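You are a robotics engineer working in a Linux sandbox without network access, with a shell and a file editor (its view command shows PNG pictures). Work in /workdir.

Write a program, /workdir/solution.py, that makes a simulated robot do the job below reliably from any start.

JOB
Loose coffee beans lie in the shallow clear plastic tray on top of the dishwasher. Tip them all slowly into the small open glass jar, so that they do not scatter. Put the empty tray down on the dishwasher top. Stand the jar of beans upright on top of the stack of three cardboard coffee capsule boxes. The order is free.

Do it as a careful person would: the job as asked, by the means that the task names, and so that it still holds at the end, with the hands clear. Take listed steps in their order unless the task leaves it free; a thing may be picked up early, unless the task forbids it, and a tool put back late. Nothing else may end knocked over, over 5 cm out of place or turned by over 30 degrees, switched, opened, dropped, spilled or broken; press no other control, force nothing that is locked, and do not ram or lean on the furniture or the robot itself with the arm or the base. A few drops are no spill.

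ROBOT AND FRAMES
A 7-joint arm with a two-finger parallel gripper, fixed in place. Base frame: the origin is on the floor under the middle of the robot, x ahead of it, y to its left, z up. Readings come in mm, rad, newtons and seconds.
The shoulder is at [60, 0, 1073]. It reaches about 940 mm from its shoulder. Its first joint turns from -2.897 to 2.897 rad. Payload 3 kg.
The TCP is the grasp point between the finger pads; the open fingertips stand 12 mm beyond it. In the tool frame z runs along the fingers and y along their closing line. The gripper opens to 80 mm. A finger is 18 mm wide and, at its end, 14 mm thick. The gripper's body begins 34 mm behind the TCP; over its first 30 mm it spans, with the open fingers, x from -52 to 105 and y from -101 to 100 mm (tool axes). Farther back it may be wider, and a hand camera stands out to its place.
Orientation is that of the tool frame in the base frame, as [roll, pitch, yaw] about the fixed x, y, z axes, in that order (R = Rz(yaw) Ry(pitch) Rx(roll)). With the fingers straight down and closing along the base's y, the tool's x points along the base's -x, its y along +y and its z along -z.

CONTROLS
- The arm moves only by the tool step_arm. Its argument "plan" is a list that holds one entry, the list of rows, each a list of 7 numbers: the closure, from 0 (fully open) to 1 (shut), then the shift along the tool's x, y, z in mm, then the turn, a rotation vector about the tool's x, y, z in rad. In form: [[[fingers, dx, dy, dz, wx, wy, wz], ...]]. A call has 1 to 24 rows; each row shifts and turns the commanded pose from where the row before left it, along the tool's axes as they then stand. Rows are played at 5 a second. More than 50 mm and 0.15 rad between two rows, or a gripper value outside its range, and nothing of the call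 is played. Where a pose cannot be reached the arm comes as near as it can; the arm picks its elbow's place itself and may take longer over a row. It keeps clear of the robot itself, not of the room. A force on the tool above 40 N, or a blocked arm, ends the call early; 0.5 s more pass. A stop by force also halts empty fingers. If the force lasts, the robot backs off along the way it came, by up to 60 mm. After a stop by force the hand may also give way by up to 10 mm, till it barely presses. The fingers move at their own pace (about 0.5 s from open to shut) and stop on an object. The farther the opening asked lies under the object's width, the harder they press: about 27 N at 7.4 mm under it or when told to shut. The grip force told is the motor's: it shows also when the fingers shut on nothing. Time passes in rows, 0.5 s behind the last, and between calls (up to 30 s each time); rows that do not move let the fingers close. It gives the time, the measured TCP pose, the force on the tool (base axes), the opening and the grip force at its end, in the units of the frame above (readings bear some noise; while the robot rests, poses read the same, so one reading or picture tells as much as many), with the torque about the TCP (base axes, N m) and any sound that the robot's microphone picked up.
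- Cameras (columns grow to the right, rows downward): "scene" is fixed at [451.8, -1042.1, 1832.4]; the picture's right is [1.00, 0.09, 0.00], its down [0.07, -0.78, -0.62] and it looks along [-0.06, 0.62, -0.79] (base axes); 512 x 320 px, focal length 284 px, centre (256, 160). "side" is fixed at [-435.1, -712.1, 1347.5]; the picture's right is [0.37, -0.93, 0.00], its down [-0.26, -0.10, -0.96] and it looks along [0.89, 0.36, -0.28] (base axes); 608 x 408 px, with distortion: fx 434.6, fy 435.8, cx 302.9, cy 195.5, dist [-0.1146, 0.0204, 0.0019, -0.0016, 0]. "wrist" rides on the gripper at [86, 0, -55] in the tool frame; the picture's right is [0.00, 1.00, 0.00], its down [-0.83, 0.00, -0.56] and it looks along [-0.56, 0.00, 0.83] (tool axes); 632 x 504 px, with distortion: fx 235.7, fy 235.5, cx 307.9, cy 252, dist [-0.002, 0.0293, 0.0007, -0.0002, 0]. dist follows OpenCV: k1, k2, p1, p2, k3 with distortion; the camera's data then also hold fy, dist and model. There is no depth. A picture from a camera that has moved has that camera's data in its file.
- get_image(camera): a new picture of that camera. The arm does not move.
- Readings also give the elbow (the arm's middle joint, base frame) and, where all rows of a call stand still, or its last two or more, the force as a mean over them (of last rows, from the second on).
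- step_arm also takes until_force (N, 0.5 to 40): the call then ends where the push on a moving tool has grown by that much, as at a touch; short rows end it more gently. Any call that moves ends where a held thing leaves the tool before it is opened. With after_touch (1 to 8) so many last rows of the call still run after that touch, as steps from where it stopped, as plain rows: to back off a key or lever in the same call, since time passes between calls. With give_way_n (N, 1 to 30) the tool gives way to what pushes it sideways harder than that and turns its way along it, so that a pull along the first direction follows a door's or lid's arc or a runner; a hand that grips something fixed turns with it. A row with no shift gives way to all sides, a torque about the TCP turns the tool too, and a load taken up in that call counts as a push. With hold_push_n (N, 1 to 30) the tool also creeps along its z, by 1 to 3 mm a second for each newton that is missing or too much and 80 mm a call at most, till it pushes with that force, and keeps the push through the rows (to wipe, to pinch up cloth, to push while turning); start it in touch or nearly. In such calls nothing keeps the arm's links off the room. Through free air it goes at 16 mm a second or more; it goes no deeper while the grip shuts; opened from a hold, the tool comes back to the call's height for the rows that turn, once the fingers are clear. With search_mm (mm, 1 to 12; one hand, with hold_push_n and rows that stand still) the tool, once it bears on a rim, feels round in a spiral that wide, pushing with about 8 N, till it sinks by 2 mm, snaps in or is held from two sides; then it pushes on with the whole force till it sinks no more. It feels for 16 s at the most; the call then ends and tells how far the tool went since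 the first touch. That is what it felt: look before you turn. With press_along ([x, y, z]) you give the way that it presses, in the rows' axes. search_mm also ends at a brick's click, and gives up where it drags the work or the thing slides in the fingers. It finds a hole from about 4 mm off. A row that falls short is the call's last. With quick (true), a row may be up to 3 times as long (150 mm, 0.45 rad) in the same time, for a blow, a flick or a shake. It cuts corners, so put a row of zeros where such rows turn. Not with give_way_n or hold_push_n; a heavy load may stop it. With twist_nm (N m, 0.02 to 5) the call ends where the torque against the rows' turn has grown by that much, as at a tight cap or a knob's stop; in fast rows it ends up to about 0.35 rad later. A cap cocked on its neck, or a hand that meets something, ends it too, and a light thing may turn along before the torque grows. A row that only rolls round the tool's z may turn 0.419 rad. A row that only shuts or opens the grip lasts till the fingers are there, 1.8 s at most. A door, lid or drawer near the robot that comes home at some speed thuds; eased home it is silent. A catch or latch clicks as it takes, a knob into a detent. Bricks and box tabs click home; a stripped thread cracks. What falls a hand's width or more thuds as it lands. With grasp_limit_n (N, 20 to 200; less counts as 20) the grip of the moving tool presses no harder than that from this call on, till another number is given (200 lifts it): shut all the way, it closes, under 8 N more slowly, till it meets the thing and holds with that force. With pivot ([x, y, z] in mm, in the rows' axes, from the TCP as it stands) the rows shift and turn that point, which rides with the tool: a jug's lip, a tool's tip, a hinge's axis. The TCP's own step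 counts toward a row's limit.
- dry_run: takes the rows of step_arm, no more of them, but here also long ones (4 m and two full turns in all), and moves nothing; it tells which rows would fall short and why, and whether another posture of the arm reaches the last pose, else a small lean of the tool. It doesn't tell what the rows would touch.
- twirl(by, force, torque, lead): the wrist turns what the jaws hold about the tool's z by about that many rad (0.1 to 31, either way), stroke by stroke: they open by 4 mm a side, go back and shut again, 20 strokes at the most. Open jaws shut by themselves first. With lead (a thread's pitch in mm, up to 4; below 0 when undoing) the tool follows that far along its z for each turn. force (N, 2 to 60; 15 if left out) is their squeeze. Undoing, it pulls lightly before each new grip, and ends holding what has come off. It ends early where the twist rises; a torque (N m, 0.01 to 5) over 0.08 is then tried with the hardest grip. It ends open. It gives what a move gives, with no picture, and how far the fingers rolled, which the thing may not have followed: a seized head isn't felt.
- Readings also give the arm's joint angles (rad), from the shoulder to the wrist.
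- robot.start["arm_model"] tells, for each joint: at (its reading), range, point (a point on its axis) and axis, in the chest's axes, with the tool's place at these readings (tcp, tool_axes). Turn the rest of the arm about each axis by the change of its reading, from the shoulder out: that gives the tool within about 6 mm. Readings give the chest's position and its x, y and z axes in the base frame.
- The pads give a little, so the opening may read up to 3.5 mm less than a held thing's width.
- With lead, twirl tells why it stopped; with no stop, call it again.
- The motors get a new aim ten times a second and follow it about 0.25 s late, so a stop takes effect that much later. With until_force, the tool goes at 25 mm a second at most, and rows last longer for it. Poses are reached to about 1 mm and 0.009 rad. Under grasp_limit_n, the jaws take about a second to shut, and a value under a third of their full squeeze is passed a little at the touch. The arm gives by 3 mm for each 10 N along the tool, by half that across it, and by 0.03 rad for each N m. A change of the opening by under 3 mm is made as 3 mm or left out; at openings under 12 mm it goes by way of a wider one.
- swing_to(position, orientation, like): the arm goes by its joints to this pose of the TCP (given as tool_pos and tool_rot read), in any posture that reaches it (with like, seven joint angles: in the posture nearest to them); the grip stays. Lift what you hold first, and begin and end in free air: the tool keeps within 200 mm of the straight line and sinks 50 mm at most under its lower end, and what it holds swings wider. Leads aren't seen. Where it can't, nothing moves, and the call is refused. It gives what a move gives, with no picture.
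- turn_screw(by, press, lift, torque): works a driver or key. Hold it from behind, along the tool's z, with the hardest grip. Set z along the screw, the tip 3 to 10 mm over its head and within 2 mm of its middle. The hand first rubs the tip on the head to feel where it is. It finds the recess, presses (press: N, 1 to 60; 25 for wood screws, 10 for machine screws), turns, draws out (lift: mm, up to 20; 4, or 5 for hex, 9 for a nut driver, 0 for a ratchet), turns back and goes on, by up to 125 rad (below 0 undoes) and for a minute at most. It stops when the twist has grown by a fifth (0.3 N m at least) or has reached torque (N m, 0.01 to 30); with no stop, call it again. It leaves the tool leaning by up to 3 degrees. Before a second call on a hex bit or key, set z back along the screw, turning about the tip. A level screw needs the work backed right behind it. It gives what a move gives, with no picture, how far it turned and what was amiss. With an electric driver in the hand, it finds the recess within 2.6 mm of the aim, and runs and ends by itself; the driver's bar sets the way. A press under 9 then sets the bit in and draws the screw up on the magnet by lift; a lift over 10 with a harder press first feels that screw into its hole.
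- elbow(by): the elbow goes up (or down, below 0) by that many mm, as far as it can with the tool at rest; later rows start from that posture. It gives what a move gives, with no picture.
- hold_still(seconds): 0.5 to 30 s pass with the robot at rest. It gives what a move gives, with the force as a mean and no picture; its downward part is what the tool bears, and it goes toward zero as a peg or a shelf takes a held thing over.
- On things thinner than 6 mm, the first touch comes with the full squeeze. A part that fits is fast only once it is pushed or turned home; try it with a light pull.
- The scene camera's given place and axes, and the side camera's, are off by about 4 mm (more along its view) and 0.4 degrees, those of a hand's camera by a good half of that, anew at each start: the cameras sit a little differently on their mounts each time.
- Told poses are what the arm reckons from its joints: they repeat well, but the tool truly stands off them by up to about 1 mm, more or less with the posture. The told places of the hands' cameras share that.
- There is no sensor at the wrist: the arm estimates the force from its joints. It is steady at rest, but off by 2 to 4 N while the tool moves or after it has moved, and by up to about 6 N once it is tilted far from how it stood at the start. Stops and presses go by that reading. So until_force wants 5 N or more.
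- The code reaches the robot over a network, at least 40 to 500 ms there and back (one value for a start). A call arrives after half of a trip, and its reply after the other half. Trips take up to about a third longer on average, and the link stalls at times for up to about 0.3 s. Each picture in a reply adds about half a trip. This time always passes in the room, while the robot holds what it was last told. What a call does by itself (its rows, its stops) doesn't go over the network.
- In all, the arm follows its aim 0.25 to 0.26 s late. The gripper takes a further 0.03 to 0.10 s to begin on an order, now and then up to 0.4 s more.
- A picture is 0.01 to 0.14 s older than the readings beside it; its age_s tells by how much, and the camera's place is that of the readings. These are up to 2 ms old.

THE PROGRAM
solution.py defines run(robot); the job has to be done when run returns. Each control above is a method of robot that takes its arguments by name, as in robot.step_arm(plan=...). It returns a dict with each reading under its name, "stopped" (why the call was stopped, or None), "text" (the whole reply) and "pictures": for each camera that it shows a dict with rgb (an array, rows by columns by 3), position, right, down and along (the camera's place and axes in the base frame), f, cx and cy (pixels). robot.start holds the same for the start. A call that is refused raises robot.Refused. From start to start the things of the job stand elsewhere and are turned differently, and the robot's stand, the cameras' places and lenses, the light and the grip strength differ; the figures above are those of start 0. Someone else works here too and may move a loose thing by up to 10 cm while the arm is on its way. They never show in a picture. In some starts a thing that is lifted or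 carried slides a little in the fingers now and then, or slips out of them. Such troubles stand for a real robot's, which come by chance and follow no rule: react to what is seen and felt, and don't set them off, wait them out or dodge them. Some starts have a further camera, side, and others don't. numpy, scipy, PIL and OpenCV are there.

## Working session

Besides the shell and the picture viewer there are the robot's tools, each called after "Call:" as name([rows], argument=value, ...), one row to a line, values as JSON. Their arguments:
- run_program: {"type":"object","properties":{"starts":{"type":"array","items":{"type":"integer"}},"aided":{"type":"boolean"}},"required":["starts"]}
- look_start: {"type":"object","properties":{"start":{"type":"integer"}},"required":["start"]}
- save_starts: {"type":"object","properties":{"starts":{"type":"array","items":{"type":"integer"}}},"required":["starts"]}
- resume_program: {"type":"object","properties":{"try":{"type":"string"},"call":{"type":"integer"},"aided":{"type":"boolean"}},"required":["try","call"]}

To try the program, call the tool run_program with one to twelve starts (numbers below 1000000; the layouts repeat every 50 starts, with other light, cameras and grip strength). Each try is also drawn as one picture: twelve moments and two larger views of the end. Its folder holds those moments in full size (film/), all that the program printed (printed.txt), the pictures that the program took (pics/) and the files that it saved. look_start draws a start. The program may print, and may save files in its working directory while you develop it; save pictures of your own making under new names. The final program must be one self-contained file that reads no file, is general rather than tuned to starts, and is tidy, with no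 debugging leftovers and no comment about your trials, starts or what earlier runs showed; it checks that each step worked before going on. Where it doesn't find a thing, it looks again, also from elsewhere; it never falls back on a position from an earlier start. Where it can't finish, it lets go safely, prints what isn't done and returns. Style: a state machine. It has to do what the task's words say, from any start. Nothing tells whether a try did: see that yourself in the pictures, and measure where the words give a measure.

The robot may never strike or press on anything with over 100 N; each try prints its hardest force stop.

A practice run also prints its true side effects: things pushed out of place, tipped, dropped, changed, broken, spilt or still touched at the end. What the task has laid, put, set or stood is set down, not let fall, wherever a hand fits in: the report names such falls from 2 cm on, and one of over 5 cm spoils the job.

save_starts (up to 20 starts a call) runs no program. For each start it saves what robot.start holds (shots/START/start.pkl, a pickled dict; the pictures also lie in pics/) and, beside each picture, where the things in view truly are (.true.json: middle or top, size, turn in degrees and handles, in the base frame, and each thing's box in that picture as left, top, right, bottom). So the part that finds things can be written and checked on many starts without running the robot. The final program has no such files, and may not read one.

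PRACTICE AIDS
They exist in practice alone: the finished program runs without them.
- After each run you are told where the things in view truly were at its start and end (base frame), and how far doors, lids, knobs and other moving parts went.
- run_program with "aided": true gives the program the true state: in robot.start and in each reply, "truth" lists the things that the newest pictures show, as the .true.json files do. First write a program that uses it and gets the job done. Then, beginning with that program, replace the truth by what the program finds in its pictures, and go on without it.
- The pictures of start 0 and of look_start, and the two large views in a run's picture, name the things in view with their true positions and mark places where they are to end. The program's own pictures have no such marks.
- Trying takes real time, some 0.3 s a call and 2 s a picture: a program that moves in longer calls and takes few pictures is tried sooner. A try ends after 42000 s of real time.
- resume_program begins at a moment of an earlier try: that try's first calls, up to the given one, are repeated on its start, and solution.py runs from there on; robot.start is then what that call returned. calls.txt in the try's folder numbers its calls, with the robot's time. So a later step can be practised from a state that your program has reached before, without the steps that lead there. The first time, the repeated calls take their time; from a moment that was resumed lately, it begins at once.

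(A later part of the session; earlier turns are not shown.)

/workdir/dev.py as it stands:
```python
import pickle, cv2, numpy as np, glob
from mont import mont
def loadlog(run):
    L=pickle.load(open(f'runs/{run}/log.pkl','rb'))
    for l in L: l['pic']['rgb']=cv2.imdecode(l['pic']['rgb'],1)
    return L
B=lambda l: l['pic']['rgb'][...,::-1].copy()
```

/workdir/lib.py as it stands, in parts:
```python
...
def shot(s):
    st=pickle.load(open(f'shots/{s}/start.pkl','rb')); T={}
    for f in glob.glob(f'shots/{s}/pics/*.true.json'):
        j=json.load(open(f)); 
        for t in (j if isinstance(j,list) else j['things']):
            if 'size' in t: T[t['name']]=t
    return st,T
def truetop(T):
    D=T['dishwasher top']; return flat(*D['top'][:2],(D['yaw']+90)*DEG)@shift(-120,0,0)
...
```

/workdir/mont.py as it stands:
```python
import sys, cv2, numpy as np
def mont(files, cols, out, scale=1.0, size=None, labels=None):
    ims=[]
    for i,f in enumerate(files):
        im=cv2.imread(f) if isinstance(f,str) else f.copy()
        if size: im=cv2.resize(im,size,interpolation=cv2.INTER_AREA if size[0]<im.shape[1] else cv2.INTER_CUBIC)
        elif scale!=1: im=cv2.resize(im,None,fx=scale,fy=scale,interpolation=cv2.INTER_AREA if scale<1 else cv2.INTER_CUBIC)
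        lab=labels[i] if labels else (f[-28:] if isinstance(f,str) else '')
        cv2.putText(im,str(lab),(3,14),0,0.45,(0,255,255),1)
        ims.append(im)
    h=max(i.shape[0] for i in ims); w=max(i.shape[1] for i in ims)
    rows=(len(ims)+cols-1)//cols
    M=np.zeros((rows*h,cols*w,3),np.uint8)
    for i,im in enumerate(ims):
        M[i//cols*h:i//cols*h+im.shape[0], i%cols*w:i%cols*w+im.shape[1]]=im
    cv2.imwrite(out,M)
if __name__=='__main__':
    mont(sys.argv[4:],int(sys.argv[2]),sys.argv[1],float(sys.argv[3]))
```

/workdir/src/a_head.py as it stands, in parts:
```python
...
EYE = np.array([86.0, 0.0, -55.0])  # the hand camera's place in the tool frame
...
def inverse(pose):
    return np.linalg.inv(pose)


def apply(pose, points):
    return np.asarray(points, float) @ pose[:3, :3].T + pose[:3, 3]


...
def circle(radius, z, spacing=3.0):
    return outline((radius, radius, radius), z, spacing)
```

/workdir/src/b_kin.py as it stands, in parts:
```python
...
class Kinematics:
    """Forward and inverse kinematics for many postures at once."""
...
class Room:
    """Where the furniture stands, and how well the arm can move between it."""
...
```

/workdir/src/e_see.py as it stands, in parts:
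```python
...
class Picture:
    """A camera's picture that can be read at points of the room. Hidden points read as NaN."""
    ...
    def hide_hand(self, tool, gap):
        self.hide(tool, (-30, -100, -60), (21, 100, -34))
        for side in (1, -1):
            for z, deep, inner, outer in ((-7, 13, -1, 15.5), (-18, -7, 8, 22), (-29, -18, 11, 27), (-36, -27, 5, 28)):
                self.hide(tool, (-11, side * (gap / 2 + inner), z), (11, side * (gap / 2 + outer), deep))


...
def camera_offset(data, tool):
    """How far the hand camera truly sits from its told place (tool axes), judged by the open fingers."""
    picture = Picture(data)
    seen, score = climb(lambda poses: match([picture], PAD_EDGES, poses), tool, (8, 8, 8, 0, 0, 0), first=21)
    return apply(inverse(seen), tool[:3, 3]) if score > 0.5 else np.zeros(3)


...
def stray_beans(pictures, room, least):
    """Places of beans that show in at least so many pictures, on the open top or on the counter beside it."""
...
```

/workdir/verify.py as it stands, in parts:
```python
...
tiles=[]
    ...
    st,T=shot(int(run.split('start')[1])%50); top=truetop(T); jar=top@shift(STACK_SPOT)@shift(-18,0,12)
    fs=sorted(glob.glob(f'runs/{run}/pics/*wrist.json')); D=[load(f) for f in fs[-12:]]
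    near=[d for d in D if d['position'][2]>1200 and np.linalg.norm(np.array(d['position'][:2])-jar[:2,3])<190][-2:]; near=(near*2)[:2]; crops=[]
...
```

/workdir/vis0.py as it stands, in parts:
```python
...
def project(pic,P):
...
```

Call:
run_program(starts=[323,324,325,326,327,328,329,330,331,332,333,334])

```text
start 323: the program ran to its end; ended at 212 s after 135 calls; force stops 0; side effects: none; picture: runs/038_start323/film.png
truly, at the start (base frame, mm): food box middle [253.0, -619.0, 880.0], turned -107.0 degrees; yoghurt jar middle [220.0, -341.0, 885.0], turned -87.0 degrees; dishwasher top top [285.0, -540.0, 850.0], turned -90.0 degrees; sealed box of medium roast capsules middle [688.0, -317.0, 1072.0], turned -90.0 degrees; capsule lid middle [500.0, -542.0, 1099.0], turned to -0.0 degrees (shut 0.0, open 85.0)
truly, at the end (base frame, mm): food box middle [269.0, -642.0, 880.0], turned -151.0 degrees; yoghurt jar middle [669.0, -317.0, 1152.0], turned -88.0 degrees; dishwasher top top [285.0, -540.0, 850.0], turned -90.0 degrees; sealed box of medium roast capsules middle [688.0, -317.0, 1072.0], turned -90.0 degrees; kettle switch middle [452.0, -657.0, 888.0], turned to 0.0 degrees (shut 0.0, open 14.0); kettle lid middle [523.0, -736.0, 1074.0], turned to -0.0 degrees (shut 0.0, open 82.0); glass kettle middle [501.0, -711.0, 973.0], turned 132.0 degrees; capsule lid middle [500.0, -542.0, 1099.0], turned to -0.0 degrees (shut 0.0, open 85.0); kettle base middle [525.0, -738.0, 861.0], turned 132.0 degrees; coffee machine middle [569.0, -551.0, 973.0], turned -97.0 degrees; coffee machine lungo button middle [607.0, -587.0, 1098.0], slid to -0.0 (shut 0.0, open 3.0); coffee machine espresso button middle [611.0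, -556.0, 1098.0], slid to -0.0 (shut 0.0, open 3.0); coffee machine power button middle [615.0, -525.0, 1098.0], slid to -0.0 (shut 0.0, open 3.0); dishwasher programme dial middle [156.0, -318.0, 790.0], turned to 0.0 degrees (shut 0.0, open 120.0)
truly, parts that move: capsule lid turns from 0 (shut) to 85 (open) degrees: -0 at the start, -0 to -0 on the way, -0 at the end; coffee machine espresso button slides from 0 (shut) to 3 (open) mm: -0 at the start, -0 to -0 on the way, -0 at the end; coffee machine power button slides from 0 (shut) to 3 (open) mm: -0 at the start, -0 to -0 on the way, -0 at the end; coffee machine lungo button slides from 0 (shut) to 3 (open) mm: -0 at the start, -0 to -0 on the way, -0 at the end; kettle lid turns from 0 (shut) to 82 (open) degrees: -0 at the start, -0 to -0 on the way, -0 at the end; kettle switch turns from 0 (shut) to 14 (open) degrees: 0 at the start, 0 to 0 on the way, 0 at the end; dishwasher programme dial turns from 0 (shut) to 120 (open) degrees: 0 at the start, 0 to 0 on the way, 0 at the end; dishwasher door turns from 0 (shut) to 88 (open) degrees: 0 at the start, 0 to 0 on the way, 0 at the end

start 324: the program ran to its end; ended at 198 s after 126 calls; force stops 0; side effects: none; picture: runs/038_start324/film.png
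truly, at the start (base frame, mm): food box middle [339.0, -775.0, 880.0], turned -105.0 degrees; yoghurt jar middle [353.0, -310.0, 885.0], turned -44.0 degrees; dishwasher top top [385.0, -540.0, 850.0], turned -90.0 degrees; sealed box of medium roast capsules middle [788.0, -317.0, 1072.0], turned -90.0 degrees; tap spout middle [752.0, 225.0, 1122.0], turned to 0.0 degrees (shut 0.0, open 60.0)
truly, at the end (base frame, mm): food box middle [396.0, -569.0, 880.0], turned -120.0 degrees; yoghurt jar middle [770.0, -318.0, 1152.0], turned -45.0 degrees; dishwasher top top [385.0, -540.0, 850.0], turned -90.0 degrees; sealed box of medium roast capsules middle [788.0, -317.0, 1072.0], turned -90.0 degrees; kettle switch middle [552.0, -657.0, 888.0], turned to 0.0 degrees (shut 0.0, open 14.0); capsule lid middle [600.0, -542.0, 1099.0], turned to -0.0 degrees (shut 0.0, open 85.0); kettle lid middle [623.0, -736.0, 1074.0], turned to -0.0 degrees (shut 0.0, open 82.0); glass kettle middle [601.0, -711.0, 973.0], turned 132.0 degrees; coffee machine middle [669.0, -551.0, 973.0], turned -97.0 degrees; kettle base middle [625.0, -738.0, 861.0], turned 132.0 degrees; coffee machine lungo button middle [707.0, -587.0, 1098.0], slid to -0.0 (shut 0.0, open 3.0); coffee machine power button middle [715.0, -525.0, 1098.0], slid to -0.0 (shut 0.0, open 3.0); dishwasher programme dial middle [256.0, -318.0, 790.0], turned to 0.0 degrees (shut 0.0, open 120.0); water tank lid middle [784.0, -565.0, 1093.0], turned -90.0 degrees; coffee machine water tank middle [784.0, -565.0, 977.0], turned -90.0 degrees
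truly, parts that move: tap spout turns from 0 (shut) to 60 (open) degrees: 0 at the start, 0 to 0 on the way, 0 at the end; capsule lid turns from 0 (shut) to 85 (open) degrees: -0 at the start, -0 to -0 on the way, -0 at the end; coffee machine power button slides from 0 (shut) to 3 (open) mm: -0 at the start, -0 to -0 on the way, -0 at the end; coffee machine espresso button slides from 0 (shut) to 3 (open) mm: -0 at the start, -0 to -0 on the way, -0 at the end; coffee machine lungo button slides from 0 (shut) to 3 (open) mm: -0 at the start, -0 to -0 on the way, -0 at the end; kettle lid turns from 0 (shut) to 82 (open) degrees: -0 at the start, -0 to -0 on the way, -0 at the end; kettle switch turns from 0 (shut) to 14 (open) degrees: 0 at the start, 0 to 0 on the way, 0 at the end; dishwasher programme dial turns from 0 (shut) to 120 (open) degrees: 0 at the start, 0 to 0 on the way, 0 at the end

start 325: the program ran to its end; ended at 246 s after 145 calls; force stops 0; side effects: none; picture: runs/038_start325/film.png
truly, at the start (base frame, mm): food box middle [277.0, -775.0, 880.0], turned -102.0 degrees; yoghurt jar middle [309.0, -495.0, 885.0], turned -12.0 degrees; dishwasher top top [285.0, -540.0, 850.0], turned -90.0 degrees; sealed box of medium roast capsules middle [688.0, -317.0, 1072.0], turned -90.0 degrees; capsule lid middle [500.0, -542.0, 1099.0], turned to -0.0 degrees (shut 0.0, open 85.0)
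truly, at the end (base frame, mm): food box middle [271.0, -639.0, 880.0], turned -121.0 degrees; yoghurt jar middle [671.0, -318.0, 1152.0], turned -11.0 degrees; dishwasher top top [285.0, -540.0, 850.0], turned -90.0 degrees; sealed box of medium roast capsules middle [688.0, -317.0, 1072.0], turned -90.0 degrees; kettle switch middle [452.0, -657.0, 888.0], turned to 0.0 degrees (shut 0.0, open 14.0); kettle lid middle [522.0, -736.0, 1074.0], turned to -0.0 degrees (shut 0.0, open 82.0); glass kettle middle [501.0, -711.0, 973.0], turned 132.0 degrees; capsule lid middle [500.0, -542.0, 1099.0], turned to -0.0 degrees (shut 0.0, open 85.0); kettle base middle [525.0, -738.0, 861.0], turned 132.0 degrees; coffee machine middle [569.0, -551.0, 973.0], turned -97.0 degrees; dishwasher start button middle [162.0, -368.0, 792.0], slid to -0.0 (shut 0.0, open 3.0); dishwasher programme dial middle [156.0, -318.0, 790.0], turned to 0.0 degrees (shut 0.0, open 120.0)
truly, parts that move: capsule lid turns from 0 (shut) to 85 (open) degrees: -0 at the start, -0 to -0 on the way, -0 at the end; coffee machine power button slides from 0 (shut) to 3 (open) mm: -0 at the start, -0 to -0 on the way, -0 at the end; coffee machine espresso button slides from 0 (shut) to 3 (open) mm: -0 at the start, -0 to -0 on the way, -0 at the end; coffee machine lungo button slides from 0 (shut) to 3 (open) mm: -0 at the start, -0 to -0 on the way, -0 at the end; kettle lid turns from 0 (shut) to 82 (open) degrees: -0 at the start, -0 to -0 on the way, -0 at the end; kettle switch turns from 0 (shut) to 14 (open) degrees: 0 at the start, 0 to 0 on the way, 0 at the end; dishwasher start button slides from 0 (shut) to 3 (open) mm: -0 at the start, -0 to -0 on the way, -0 at the end; dishwasher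 programme dial turns from 0 (shut) to 120 (open) degrees: 0 at the start, 0 to 0 on the way, 0 at the end

start 326: the program ran to its end; ended at 209 s after 136 calls; force stops 0; side effects: none; picture: runs/038_start326/film.png
truly, at the start (base frame, mm): food box middle [291.0, -746.0, 880.0], turned 29.0 degrees; yoghurt jar middle [445.0, -436.0, 885.0], turned -62.0 degrees; dishwasher top top [335.0, -590.0, 850.0], turned -90.0 degrees; sealed box of medium roast capsules middle [738.0, -367.0, 1072.0], turned -90.0 degrees
truly, at the end (base frame, mm): food box middle [321.0, -624.0, 880.0], turned 1.0 degrees; yoghurt jar middle [721.0, -367.0, 1152.0], turned -62.0 degrees; dishwasher top top [335.0, -590.0, 850.0], turned -90.0 degrees; sealed box of medium roast capsules middle [738.0, -367.0, 1072.0], turned -90.0 degrees; kettle switch middle [502.0, -707.0, 888.0], turned to 0.0 degrees (shut 0.0, open 14.0); capsule lid middle [550.0, -592.0, 1099.0], turned to -0.0 degrees (shut 0.0, open 85.0); kettle lid middle [573.0, -786.0, 1074.0], turned to -0.0 degrees (shut 0.0, open 82.0); glass kettle middle [551.0, -761.0, 973.0], turned 132.0 degrees; coffee machine middle [619.0, -601.0, 973.0], turned -97.0 degrees; kettle base middle [575.0, -788.0, 861.0], turned 132.0 degrees; coffee machine power button middle [665.0, -575.0, 1098.0], slid to -0.0 (shut 0.0, open 3.0); water tank lid middle [734.0, -615.0, 1093.0], turned -90.0 degrees; coffee machine water tank middle [734.0, -615.0, 977.0], turned -90.0 degrees
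truly, parts that move: capsule lid turns from 0 (shut) to 85 (open) degrees: -0 at the start, -0 to -0 on the way, -0 at the end; coffee machine power button slides from 0 (shut) to 3 (open) mm: -0 at the start, -0 to -0 on the way, -0 at the end; coffee machine espresso button slides from 0 (shut) to 3 (open) mm: -0 at the start, -0 to -0 on the way, -0 at the end; coffee machine lungo button slides from 0 (shut) to 3 (open) mm: -0 at the start, -0 to -0 on the way, -0 at the end; kettle lid turns from 0 (shut) to 82 (open) degrees: -0 at the start, -0 to -0 on the way, -0 at the end; kettle switch turns from 0 (shut) to 14 (open) degrees: 0 at the start, 0 to 0 on the way, 0 at the end; dishwasher programme dial turns from 0 (shut) to 120 (open) degrees: 0 at the start, 0 to 0 on the way, 0 at the end

start 327: the program ran to its end; ended at 292 s after 185 calls; force stops 0; side effects: none; picture: runs/038_start327/film.png
truly, at the start (base frame, mm): food box middle [303.0, -636.0, 880.0], turned 114.0 degrees; yoghurt jar middle [433.0, -369.0, 885.0], turned 28.0 degrees; dishwasher top top [335.0, -590.0, 850.0], turned -90.0 degrees; sealed box of medium roast capsules middle [738.0, -367.0, 1072.0], turned -90.0 degrees; tap spout middle [702.0, 175.0, 1122.0], turned to 0.0 degrees (shut 0.0, open 60.0)
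truly, at the end (base frame, mm): food box middle [347.0, -758.0, 880.0], turned 121.0 degrees; yoghurt jar middle [719.0, -367.0, 1152.0], turned 27.0 degrees; dishwasher top top [335.0, -590.0, 850.0], turned -90.0 degrees; sealed box of medium roast capsules middle [738.0, -368.0, 1072.0], turned -90.0 degrees; kettle switch middle [502.0, -707.0, 888.0], turned to 0.0 degrees (shut 0.0, open 14.0); capsule lid middle [550.0, -592.0, 1099.0], turned to -0.0 degrees (shut 0.0, open 85.0); kettle lid middle [572.0, -786.0, 1074.0], turned to -0.0 degrees (shut 0.0, open 82.0); glass kettle middle [551.0, -761.0, 973.0], turned 132.0 degrees; coffee machine middle [619.0, -601.0, 973.0], turned -97.0 degrees; kettle base middle [575.0, -788.0, 861.0], turned 132.0 degrees; dishwasher programme dial middle [206.0, -368.0, 790.0], turned to 0.0 degrees (shut 0.0, open 120.0); water tank lid middle [734.0, -616.0, 1093.0], turned -90.0 degrees; coffee machine water tank middle [734.0, -616.0, 977.0], turned -90.0 degrees
truly, parts that move: tap spout turns from 0 (shut) to 60 (open) degrees: 0 at the start, 0 to 0 on the way, 0 at the end; capsule lid turns from 0 (shut) to 85 (open) degrees: -0 at the start, -0 to -0 on the way, -0 at the end; coffee machine power button slides from 0 (shut) to 3 (open) mm: -0 at the start, -0 to -0 on the way, -0 at the end; coffee machine espresso button slides from 0 (shut) to 3 (open) mm: -0 at the start, -0 to -0 on the way, -0 at the end; kettle lid turns from 0 (shut) to 82 (open) degrees: -0 at the start, -0 to -0 on the way, -0 at the end; kettle switch turns from 0 (shut) to 14 (open) degrees: 0 at the start, 0 to 0 on the way, 0 at the end; coffee machine lungo button slides from 0 (shut) to 3 (open) mm: -0 at the start, -0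 to -0 on the way, -0 at the end; dishwasher programme dial turns from 0 (shut) to 120 (open) degrees: 0 at the start, 0 to 0 on the way, 0 at the end

start 328: the program ran to its end; ended at 185 s after 116 calls; force stops 0; side effects: none; picture: runs/038_start328/film.png
truly, at the start (base frame, mm): food box middle [299.0, -599.0, 880.0], turned -62.0 degrees; yoghurt jar middle [304.0, -440.0, 885.0], turned 65.0 degrees; dishwasher top top [335.0, -540.0, 850.0], turned -90.0 degrees; sealed box of medium roast capsules middle [738.0, -317.0, 1072.0], turned -90.0 degrees; tap spout middle [702.0, 225.0, 1122.0], turned to 0.0 degrees (shut 0.0, open 60.0)
truly, at the end (base frame, mm): food box middle [321.0, -642.0, 880.0], turned -149.0 degrees; yoghurt jar middle [721.0, -318.0, 1152.0], turned 65.0 degrees; dishwasher top top [335.0, -540.0, 850.0], turned -90.0 degrees; sealed box of medium roast capsules middle [739.0, -317.0, 1072.0], turned -90.0 degrees; kettle switch middle [502.0, -657.0, 888.0], turned to 0.0 degrees (shut 0.0, open 14.0); capsule lid middle [550.0, -542.0, 1099.0], turned to -0.0 degrees (shut 0.0, open 85.0); kettle lid middle [573.0, -736.0, 1074.0], turned to -0.0 degrees (shut 0.0, open 82.0); glass kettle middle [551.0, -711.0, 973.0], turned 132.0 degrees; coffee machine middle [619.0, -551.0, 973.0], turned -97.0 degrees; kettle base middle [575.0, -738.0, 861.0], turned 132.0 degrees; coffee machine lungo button middle [657.0, -587.0, 1098.0], slid to -0.0 (shut 0.0, open 3.0); dishwasher programme dial middle [206.0, -318.0, 790.0], turned to 0.0 degrees (shut 0.0, open 120.0); water tank lid middle [734.0, -565.0, 1093.0], turned -90.0 degrees; coffee machine water tank middle [734.0, -565.0,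 977.0], turned -90.0 degrees
truly, parts that move: tap spout turns from 0 (shut) to 60 (open) degrees: 0 at the start, 0 to 0 on the way, 0 at the end; capsule lid turns from 0 (shut) to 85 (open) degrees: -0 at the start, -0 to -0 on the way, -0 at the end; coffee machine power button slides from 0 (shut) to 3 (open) mm: -0 at the start, -0 to -0 on the way, -0 at the end; coffee machine espresso button slides from 0 (shut) to 3 (open) mm: -0 at the start, -0 to -0 on the way, -0 at the end; coffee machine lungo button slides from 0 (shut) to 3 (open) mm: -0 at the start, -0 to -0 on the way, -0 at the end; kettle lid turns from 0 (shut) to 82 (open) degrees: -0 at the start, -0 to -0 on the way, -0 at the end; kettle switch turns from 0 (shut) to 14 (open) degrees: 0 at the start, 0 to 0 on the way, 0 at the end; dishwasher programme dial turns from 0 (shut) to 120 (open) degrees: 0 at the start, 0 to 0 on the way, 0 at the end

start 329: the program ran to its end; ended at 381 s after 236 calls; force stops 0; side effects: none; picture: runs/038_start329/film.png
truly, at the start (base frame, mm): food box middle [286.0, -561.0, 880.0], turned 67.0 degrees; yoghurt jar middle [310.0, -376.0, 885.0], turned -144.0 degrees; dishwasher top top [335.0, -540.0, 850.0], turned -90.0 degrees; sealed box of medium roast capsules middle [738.0, -317.0, 1072.0], turned -90.0 degrees
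truly, at the end (base frame, mm): food box middle [343.0, -708.0, 880.0], turned -120.0 degrees; yoghurt jar middle [720.0, -319.0, 1152.0], turned -148.0 degrees; dishwasher top top [335.0, -540.0, 850.0], turned -90.0 degrees; sealed box of medium roast capsules middle [738.0, -317.0, 1072.0], turned -90.0 degrees; kettle switch middle [502.0, -657.0, 888.0], turned to 0.0 degrees (shut 0.0, open 14.0); capsule lid middle [550.0, -542.0, 1099.0], turned to -0.0 degrees (shut 0.0, open 85.0); kettle lid middle [573.0, -736.0, 1074.0], turned to -0.0 degrees (shut 0.0, open 82.0); glass kettle middle [551.0, -711.0, 973.0], turned 132.0 degrees; coffee machine middle [619.0, -551.0, 973.0], turned -97.0 degrees; kettle base middle [575.0, -738.0, 861.0], turned 132.0 degrees; coffee machine lungo button middle [657.0, -587.0, 1098.0], slid to -0.0 (shut 0.0, open 3.0); coffee machine espresso button middle [661.0, -556.0, 1098.0], slid to -0.0 (shut 0.0, open 3.0); coffee machine power button middle [665.0, -525.0, 1098.0], slid to -0.0 (shut 0.0, open 3.0); dishwasher start button middle [213.0, -368.0, 792.0], slid to -0.0 (shut 0.0, open 3.0); dishwasher programme dial middle [206.0, -318.0, 790.0], turned to 0.0 degrees (shut 0.0, open 120.0); water tank lid middle [734.0, -565.0, 1093.0], turned -90.0 degrees
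truly, parts that move: capsule lid turns from 0 (shut) to 85 (open) degrees: -0 at the start, -0 to -0 on the way, -0 at the end; coffee machine espresso button slides from 0 (shut) to 3 (open) mm: -0 at the start, -0 to -0 on the way, -0 at the end; coffee machine power button slides from 0 (shut) to 3 (open) mm: -0 at the start, -0 to -0 on the way, -0 at the end; coffee machine lungo button slides from 0 (shut) to 3 (open) mm: -0 at the start, -0 to -0 on the way, -0 at the end; kettle lid turns from 0 (shut) to 82 (open) degrees: -0 at the start, -0 to -0 on the way, -0 at the end; kettle switch turns from 0 (shut) to 14 (open) degrees: 0 at the start, 0 to 0 on the way, 0 at the end; dishwasher start button slides from 0 (shut) to 3 (open) mm: -0 at the start, -0 to -0 on the way, -0 at the end; dishwasher programme dial turns from 0 (shut) to 120 (open) degrees: 0 at the start, 0 to 0 on the way, 0 at the end
fetch_tray: the tray slipped out of the fingers
stack_jar: the jar slid in the fingers
stack_jar: the jar slid in the fingers
stack_jar: the jar slid in the fingers

start 330: the program ran to its end; ended at 221 s after 141 calls; force stops 0; side effects: none; picture: runs/038_start330/film.png
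truly, at the start (base frame, mm): food box middle [287.0, -648.0, 880.0], turned 18.0 degrees; yoghurt jar middle [250.0, -344.0, 885.0], turned 138.0 degrees; dishwasher top top [335.0, -490.0, 850.0], turned -90.0 degrees; sealed box of medium roast capsules middle [738.0, -267.0, 1072.0], turned -90.0 degrees
truly, at the end (base frame, mm): food box middle [347.0, -520.0, 880.0], turned -120.0 degrees; yoghurt jar middle [721.0, -267.0, 1152.0], turned 138.0 degrees; dishwasher top top [335.0, -490.0, 850.0], turned -90.0 degrees; sealed box of medium roast capsules middle [738.0, -267.0, 1072.0], turned -90.0 degrees; dishwasher programme dial middle [206.0, -268.0, 790.0], turned to 0.0 degrees (shut 0.0, open 120.0); sealed box of dark roast capsules middle [738.0, -267.0, 894.0], turned -89.0 degrees; sealed box of mild roast capsules middle [738.0, -269.0, 983.0], turned -89.0 degrees; capsule lid middle [550.0, -492.0, 1099.0], turned to -0.0 degrees (shut 0.0, open 85.0); coffee machine middle [619.0, -501.0, 973.0], turned -97.0 degrees; coffee machine cord middle [794.0, -316.0, 913.0]; kettle switch middle [502.0, -607.0, 888.0], turned to 0.0 degrees (shut 0.0, open 14.0)
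truly, parts that move: capsule lid turns from 0 (shut) to 85 (open) degrees: -0 at the start, -0 to -0 on the way, -0 at the end; coffee machine power button slides from 0 (shut) to 3 (open) mm: -0 at the start, -0 to -0 on the way, -0 at the end; coffee machine espresso button slides from 0 (shut) to 3 (open) mm: -0 at the start, -0 to -0 on the way, -0 at the end; coffee machine lungo button slides from 0 (shut) to 3 (open) mm: -0 at the start, -0 to -0 on the way, -0 at the end; kettle lid turns from 0 (shut) to 82 (open) degrees: -0 at the start, -0 to -0 on the way, -0 at the end; dishwasher programme dial turns from 0 (shut) to 120 (open) degrees: 0 at the start, 0 to 0 on the way, 0 at the end; kettle switch turns from 0 (shut) to 14 (open) degrees: 0 at the start, 0 to 0 on the way, 0 at the end; dishwasher door turns from 0 (shut) to 88 (open) degrees: 0 at the start, 0 to 0 on the way, 0 at the end
not done: the beans are not all in the jar

start 331: the program ran to its end; ended at 200 s after 130 calls; force stops 0; side effects: none; picture: runs/038_start331/film.png
truly, at the start (base frame, mm): food box middle [242.0, -508.0, 880.0], turned 0.0 degrees; yoghurt jar middle [191.0, -396.0, 885.0], turned 3.0 degrees; dishwasher top top [285.0, -490.0, 850.0], turned -90.0 degrees; sealed box of medium roast capsules middle [688.0, -267.0, 1072.0], turned -90.0 degrees; capsule lid middle [500.0, -492.0, 1099.0], turned to -0.0 degrees (shut 0.0, open 85.0)
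truly, at the end (base frame, mm): food box middle [295.0, -658.0, 880.0], turned -119.0 degrees; yoghurt jar middle [672.0, -267.0, 1152.0], turned 2.0 degrees; dishwasher top top [285.0, -490.0, 850.0], turned -90.0 degrees; sealed box of medium roast capsules middle [688.0, -267.0, 1072.0], turned -90.0 degrees; kettle switch middle [452.0, -607.0, 888.0], turned to 0.0 degrees (shut 0.0, open 14.0); kettle lid middle [523.0, -686.0, 1074.0], turned to -0.0 degrees (shut 0.0, open 82.0); glass kettle middle [501.0, -661.0, 973.0], turned 132.0 degrees; capsule lid middle [500.0, -492.0, 1099.0], turned to -0.0 degrees (shut 0.0, open 85.0); kettle base middle [525.0, -688.0, 861.0], turned 132.0 degrees; coffee machine middle [569.0, -501.0, 973.0], turned -97.0 degrees; coffee machine lungo button middle [607.0, -537.0, 1098.0], slid to -0.0 (shut 0.0, open 3.0); coffee machine espresso button middle [611.0, -506.0, 1098.0], slid to -0.0 (shut 0.0, open 3.0)
truly, parts that move: capsule lid turns from 0 (shut) to 85 (open) degrees: -0 at the start, -0 to -0 on the way, -0 at the end; coffee machine lungo button slides from 0 (shut) to 3 (open) mm: -0 at the start, -0 to -0 on the way, -0 at the end; coffee machine espresso button slides from 0 (shut) to 3 (open) mm: -0 at the start, -0 to -0 on the way, -0 at the end; coffee machine power button slides from 0 (shut) to 3 (open) mm: -0 at the start, -0 to -0 on the way, -0 at the end; kettle lid turns from 0 (shut) to 82 (open) degrees: -0 at the start, -0 to -0 on the way, -0 at the end; kettle switch turns from 0 (shut) to 14 (open) degrees: 0 at the start, 0 to 0 on the way, 0 at the end; pantry light switch turns from -5 (shut) to 5 (open) degrees: -5 at the start, -5 to -5 on the way, -5 at the end; dishwasher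 programme dial turns from 0 (shut) to 120 (open) degrees: 0 at the start, 0 to 0 on the way, 0 at the end

start 332: the program ran to its end; ended at 381 s after 245 calls; force stops 0; side effects: none; picture: runs/038_start332/film.png
truly, at the start (base frame, mm): food box middle [746.0, 323.0, 880.0], turned -161.0 degrees; yoghurt jar middle [344.0, 384.0, 885.0], turned 123.0 degrees; dishwasher top top [540.0, 335.0, 850.0], turned 0.0 degrees; sealed box of medium roast capsules middle [317.0, 738.0, 1072.0], turned 0.0 degrees
truly, at the end (base frame, mm): food box middle [570.0, 322.0, 880.0], turned 1.0 degrees; yoghurt jar middle [315.0, 719.0, 1152.0], turned 119.0 degrees; dishwasher top top [540.0, 335.0, 850.0], turned 0.0 degrees; sealed box of medium roast capsules middle [317.0, 739.0, 1072.0], turned 0.0 degrees; kettle switch middle [657.0, 502.0, 888.0], turned to 0.0 degrees (shut 0.0, open 14.0); capsule lid middle [542.0, 550.0, 1099.0], turned to -0.0 degrees (shut 0.0, open 85.0); kettle lid middle [736.0, 573.0, 1074.0], turned to -0.0 degrees (shut 0.0, open 82.0); glass kettle middle [711.0, 551.0, 973.0], turned -138.0 degrees; coffee machine middle [551.0, 619.0, 973.0], turned -7.0 degrees; kettle base middle [738.0, 575.0, 861.0], turned -138.0 degrees; dishwasher start button middle [368.0, 213.0, 792.0], slid to -0.0 (shut 0.0, open 3.0); dishwasher programme dial middle [318.0, 206.0, 790.0], turned to 0.0 degrees (shut 0.0, open 120.0); water tank lid middle [565.0, 734.0, 1093.0], turned 0.0 degrees; coffee machine water tank middle [565.0, 734.0, 977.0], turned 0.0 degrees; dishwasher power button middle [268.0, 213.0, 792.0], slid to -0.0 (shut 0.0, open 3.0)
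truly, parts that move: capsule lid turns from 0 (shut) to 85 (open) degrees: -0 at the start, -0 to -0 on the way, -0 at the end; kettle lid turns from 0 (shut) to 82 (open) degrees: -0 at the start, -0 to -0 on the way, -0 at the end; kettle switch turns from 0 (shut) to 14 (open) degrees: 0 at the start, 0 to 0 on the way, 0 at the end; coffee machine lungo button slides from 0 (shut) to 3 (open) mm: -0 at the start, -0 to -0 on the way, -0 at the end; dishwasher start button slides from 0 (shut) to 3 (open) mm: -0 at the start, -0 to -0 on the way, -0 at the end; dishwasher programme dial turns from 0 (shut) to 120 (open) degrees: 0 at the start, 0 to 0 on the way, 0 at the end; dishwasher power button slides from 0 (shut) to 3 (open) mm: -0 at the start, -0 to -0 on the way, -0 at the end; dishwasher door turns from 0 (shut) to 88 (open) degrees: 0 at the start, 0 to 0 on the way, 0 at the end
fetch_tray: the tray slid in the fingers
fetch_tray: the tray slid in the fingers
fetch_tray: the tray slid in the fingers

start 333: the program ran to its end; ended at 419 s after 224 calls; force stops 0; side effects: none; picture: runs/038_start333/film.png
truly, at the start (base frame, mm): food box middle [289.0, -719.0, 880.0], turned -52.0 degrees; yoghurt jar middle [318.0, -370.0, 885.0], turned 10.0 degrees; dishwasher top top [335.0, -540.0, 850.0], turned -90.0 degrees; sealed box of medium roast capsules middle [738.0, -317.0, 1072.0], turned -90.0 degrees
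truly, at the end (base frame, mm): food box middle [322.0, -637.0, 880.0], turned 59.0 degrees; yoghurt jar middle [719.0, -318.0, 1152.0], turned 13.0 degrees; dishwasher top top [335.0, -540.0, 850.0], turned -90.0 degrees; sealed box of medium roast capsules middle [739.0, -317.0, 1072.0], turned -90.0 degrees; kettle switch middle [502.0, -657.0, 888.0], turned to 0.0 degrees (shut 0.0, open 14.0); capsule lid middle [550.0, -542.0, 1099.0], turned to -0.0 degrees (shut 0.0, open 85.0); kettle lid middle [572.0, -736.0, 1074.0], turned to -0.0 degrees (shut 0.0, open 82.0); glass kettle middle [551.0, -711.0, 973.0], turned 132.0 degrees; coffee machine middle [619.0, -551.0, 973.0], turned -97.0 degrees; kettle base middle [575.0, -738.0, 861.0], turned 132.0 degrees; dishwasher start button middle [212.0, -368.0, 792.0], slid to -0.0 (shut 0.0, open 3.0); dishwasher programme dial middle [206.0, -318.0, 790.0], turned to 0.0 degrees (shut 0.0, open 120.0); water tank lid middle [734.0, -566.0, 1093.0], turned -90.0 degrees; coffee machine water tank middle [734.0, -566.0, 977.0], turned -90.0 degrees; dishwasher power button middle [212.0, -268.0, 792.0], slid to -0.0 (shut 0.0, open 3.0)
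truly, parts that move: capsule lid turns from 0 (shut) to 85 (open) degrees: -0 at the start, -0 to -0 on the way, -0 at the end; kettle lid turns from 0 (shut) to 82 (open) degrees: -0 at the start, -0 to -0 on the way, -0 at the end; kettle switch turns from 0 (shut) to 14 (open) degrees: 0 at the start, 0 to 0 on the way, 0 at the end; coffee machine power button slides from 0 (shut) to 3 (open) mm: -0 at the start, -0 to -0 on the way, -0 at the end; coffee machine espresso button slides from 0 (shut) to 3 (open) mm: -0 at the start, -0 to -0 on the way, -0 at the end; coffee machine lungo button slides from 0 (shut) to 3 (open) mm: -0 at the start, -0 to -0 on the way, -0 at the end; dishwasher start button slides from 0 (shut) to 3 (open) mm: -0 at the start, -0 to -0 on the way, -0 at the end; dishwasher programme dial turns from 0 (shut) to 120 (open) degrees: 0 at the start, 0 to 0 on the way, 0 at the end
fetch_tray: the tray slipped out of the fingers

start 334: the program ran to its end; ended at 218 s after 125 calls; force stops 0; side effects: none; picture: runs/038_start334/film.png
truly, at the start (base frame, mm): food box middle [257.0, -580.0, 880.0], turned 63.0 degrees; yoghurt jar middle [374.0, -279.0, 885.0], turned -69.0 degrees; dishwasher top top [285.0, -540.0, 850.0], turned -90.0 degrees; sealed box of medium roast capsules middle [688.0, -317.0, 1072.0], turned -90.0 degrees; capsule lid middle [500.0, -542.0, 1099.0], turned to -0.0 degrees (shut 0.0, open 85.0); coffee machine power button middle [615.0, -525.0, 1098.0], slid to -0.0 (shut 0.0, open 3.0); coffee machine espresso button middle [611.0, -556.0, 1098.0], slid to -0.0 (shut 0.0, open 3.0)
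truly, at the end (base frame, mm): food box middle [272.0, -490.0, 880.0], turned 29.0 degrees; yoghurt jar middle [669.0, -317.0, 1152.0], turned -70.0 degrees; dishwasher top top [285.0, -540.0, 850.0], turned -90.0 degrees; sealed box of medium roast capsules middle [688.0, -317.0, 1072.0], turned -90.0 degrees; kettle lid middle [523.0, -736.0, 1074.0], turned to -0.0 degrees (shut 0.0, open 82.0); capsule lid middle [500.0, -542.0, 1099.0], turned to -0.0 degrees (shut 0.0, open 85.0); glass kettle middle [501.0, -711.0, 973.0], turned 132.0 degrees; kettle switch middle [452.0, -657.0, 888.0], turned to 0.0 degrees (shut 0.0, open 14.0); coffee machine middle [569.0, -551.0, 973.0], turned -97.0 degrees; kettle base middle [525.0, -738.0, 861.0], turned 132.0 degrees; water tank lid middle [684.0, -565.0, 1093.0], turned -90.0 degrees; coffee machine water tank middle [684.0, -565.0, 977.0], turned -90.0 degrees; kettle cord middle [691.0, -737.0, 875.0]
truly, parts that move: capsule lid turns from 0 (shut) to 85 (open) degrees: -0 at the start, -0 to -0 on the way, -0 at the end; coffee machine power button slides from 0 (shut) to 3 (open) mm: -0 at the start, -0 to -0 on the way, -0 at the end; coffee machine espresso button slides from 0 (shut) to 3 (open) mm: -0 at the start, -0 to -0 on the way, -0 at the end; kettle lid turns from 0 (shut) to 82 (open) degrees: -0 at the start, -0 to -0 on the way, -0 at the end; kettle switch turns from 0 (shut) to 14 (open) degrees: 0 at the start, 0 to 0 on the way, 0 at the end; dishwasher start button slides from 0 (shut) to 3 (open) mm: -0 at the start, -0 to -0 on the way, -0 at the end; dishwasher programme dial turns from 0 (shut) to 120 (open) degrees: 0 at the start, 0 to 0 on the way, 0 at the end; dishwasher power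 button slides from 0 (shut) to 3 (open) mm: -0 at the start, -0 to -0 on the way, -0 at the end
```

```bash
cd /workdir; python3 verify.py v/ver4.png 038_start32{3,4,5,6,7,8} && python3 verify.py v/ver5.png 038_start329 038_start33{0,1,2,3,4}; python3 count.py v/cnt1.png 038_start32{3,4,5,6,7,8}; python3 count.py v/cnt2.png 038_start329 038_start33{0,1,2,3,4}; tail -32 runs/038_start330/calls.txt | tr '\n' ';'
```

```text
038_start323 bean pick-ups at []
038_start324 bean pick-ups at []
038_start325 bean pick-ups at []
038_start326 bean pick-ups at []
038_start327 bean pick-ups at []
038_start328 bean pick-ups at []
038_start329 bean pick-ups at []
038_start330 bean pick-ups at ['171']
038_start331 bean pick-ups at []
038_start332 bean pick-ups at []
038_start333 bean pick-ups at []
038_start334 bean pick-ups at []
110 162.6 s step_arm;111 162.7 s get_image;112 165.6 s step_arm;113 165.7 s get_image;114 171.7 s step_arm;115 175.0 s step_arm;116 175.1 s get_image;117 181.3 s step_arm;118 182.7 s step_arm;119 182.7 s get_image;120 184.6 s step_arm;121 184.7 s get_image;122 187.0 s step_arm;123 187.1 s get_image;124 189.3 s step_arm;125 189.4 s get_image;126 195.1 s step_arm;127 196.8 s step_arm;128 196.9 s get_image;129 199.6 s step_arm;130 199.7 s get_image;131 206.2 s step_arm;132 207.7 s step_arm;133 207.8 s get_image;134 213.3 s step_arm;135 213.4 s get_image;136 214.9 s step_arm;137 215.0 s get_image;138 216.4 s step_arm;139 216.5 s get_image;140 220.6 s step_arm;141 220.7 s get_image;Traceback (most recent call last):
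  File "/workdir/verify.py", line 20, in <module>
    t=np.hstack([np.vstack(crops),m[:400]]); tiles.append(np.ascontiguousarray(t))
                 ~~~~~~~~~^^^^^^^
    return _nx.concatenate(arrs, 0, dtype=dtype, casting=casting)
           ~~~~~~~~~~~~~~~^^^^^^^^^^^^^^^^^^^^^^^^^^^^^^^^^^^^^^^
ValueError: need at least one array to concatenate
```

View /workdir/v/ver4.png

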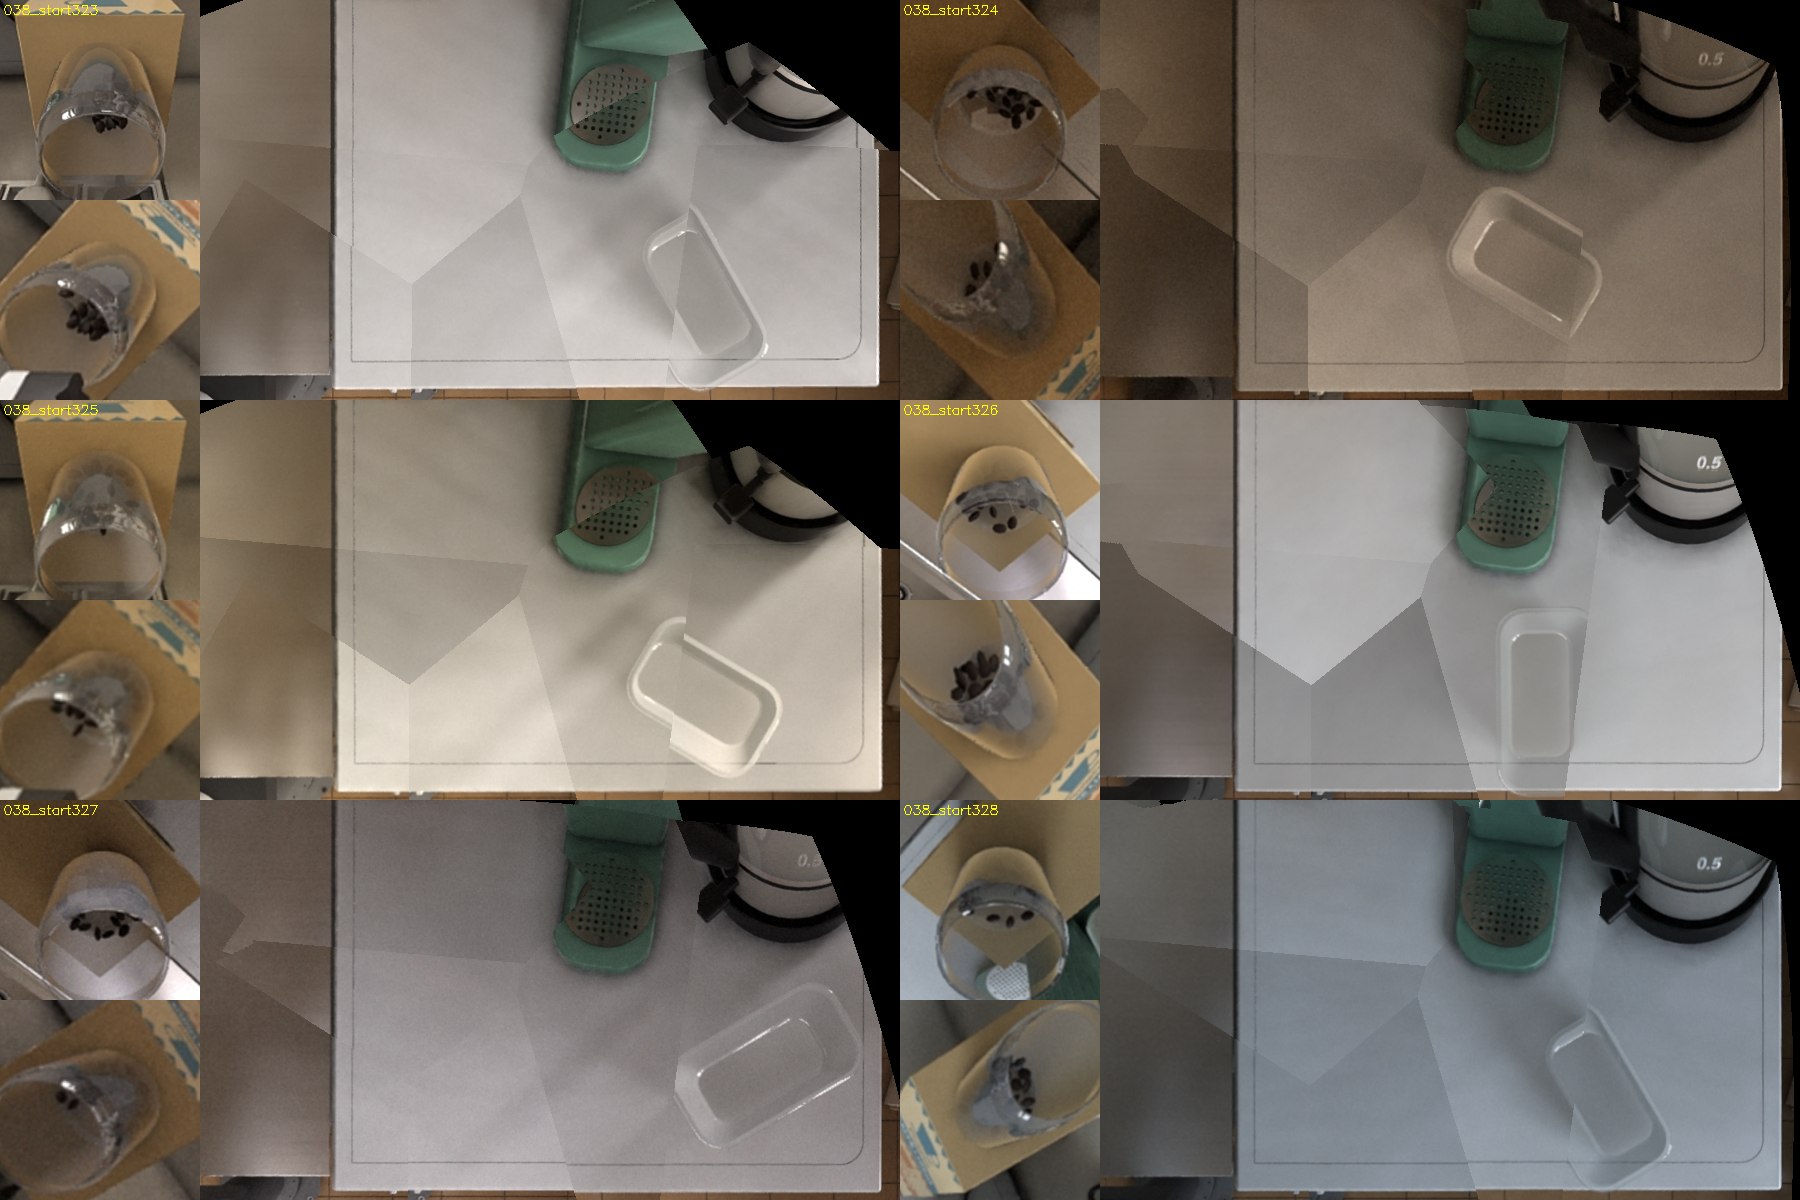

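View /workdir/v/ver5.png

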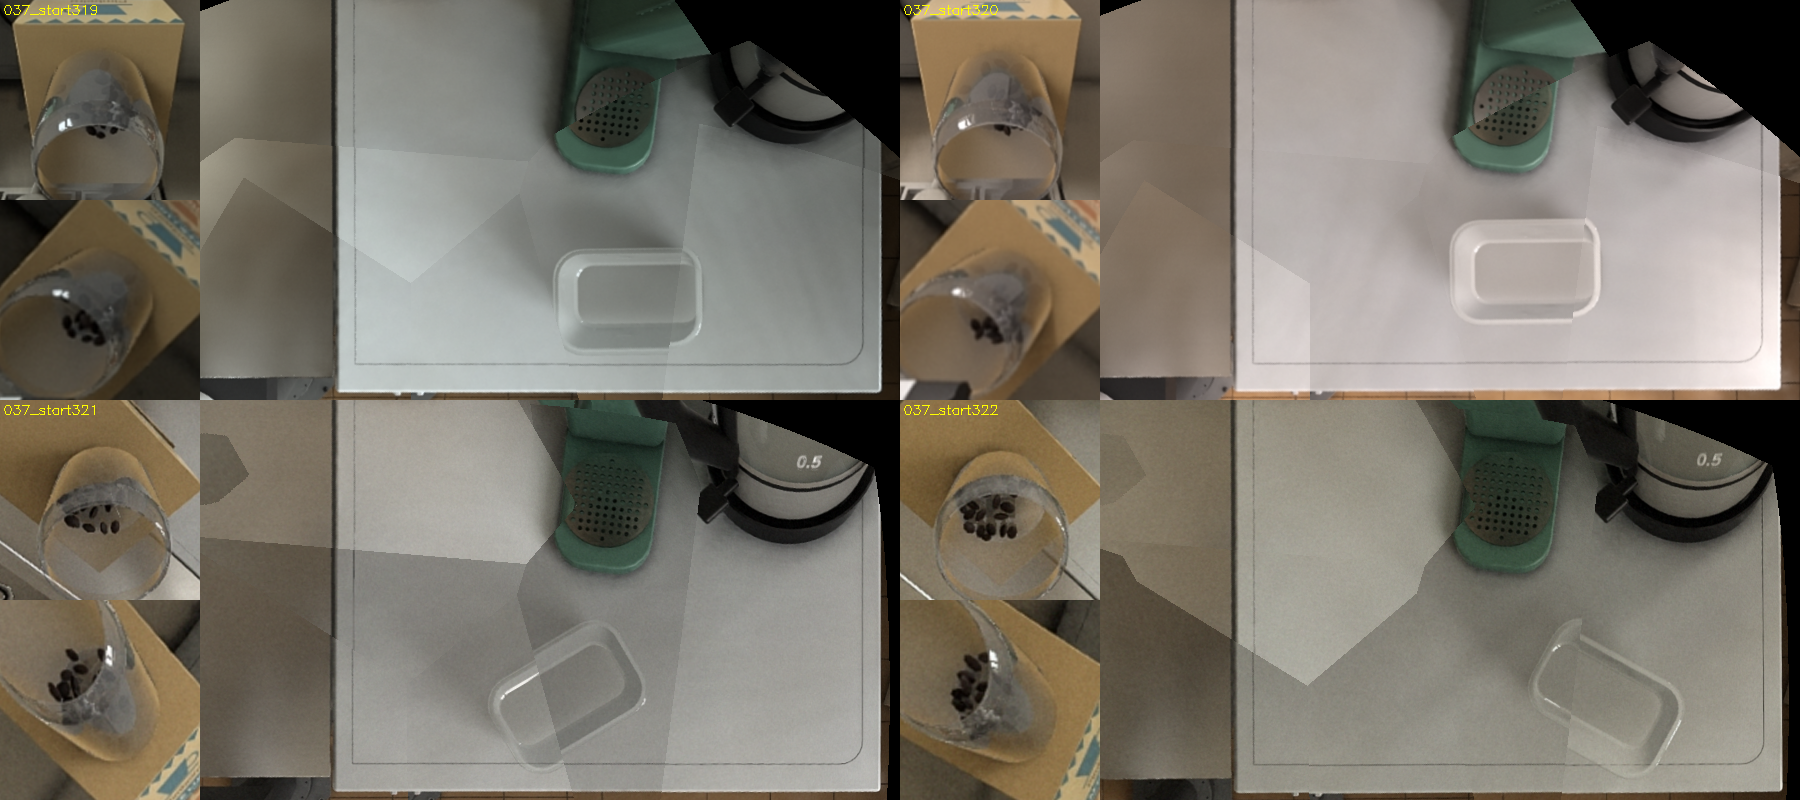

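```bash
cd /workdir && sed -i 's/fs\[-12:\]/fs[-17:]/' verify.py && rm v/ver5.png && python3 verify.py v/ver5.png 038_start329 038_start33{0,1,2,3,4}; cat > t_stray.py <<'E'
from lib import *
import sys,warnings; warnings.simplefilter('ignore')
C=np.eye(4); C[:3,:3]=np.array([[0,1,0],[-.827,0,-.5622],[-.5622,0,.827]]).T; C[:3,3]=EYE
run=sys.argv[1]; st,T=shot(int(run.split('start')[1])%50); room=Room(Kinematics(st),truetop(T))
fs=sorted(glob.glob(f'runs/{run}/pics/*wrist.json'))
def load(f):
    d=json.load(open(f)); d['rgb']=cv2.imread(f[:-5]+'.png')[...,::-1]; return d
d=load(fs[0]); off=camera_offset(d,Picture(d).pose@inverse(C)); tiles=[]
for f in fs[-int(sys.argv[2]):]:
    d=load(f); tool=Picture(d).pose@inverse(C); p=Picture(d,tool[:3,:3]@off); p.hide_hand(tool,80)
    b=stray_beans([p],room,1); print(f[-14:],apply(inverse(room.top),d['position']),[apply(inverse(room.top),x)[:2].round().tolist() for x in b])
    if len(b):
        im=np.ascontiguousarray(d['rgb'][...,::-1])
        for x in b: cv2.circle(im,tuple(int(v) for v in p.project(x)),12,(0,0,255))
        tiles.append(im)
mont(tiles[-6:],3,'v/st.png')
E
python3 t_stray.py 038_start330 12
```

```text
142_wrist.json [131.5 -29.2 240.7] []
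145_wrist.json [323.3 359.1 259.6] []
148_wrist.json [202.7 370.8 259.6] []
150_wrist.json [ 94.  439.9 260.5] []
152_wrist.json [ 92.5 282.  260.1] []
156_wrist.json [132.1 140.1 259.7] []
158_wrist.json [112.2  -9.3 260.2] []
162_wrist.json [161.3 509.  222.7] []
164_wrist.json [185.  303.1 222.2] []
166_wrist.json [207.3 302.7 223. ] []
168_wrist.json [221.8 303.3 223.6] []
171_wrist.json [102.2 280.4 131.3] [[245.0, 352.0], [248.0, 342.0], [265.0, 282.0], [314.0, 285.0], [329.0, 375.0], [426.0, 245.0]]
```

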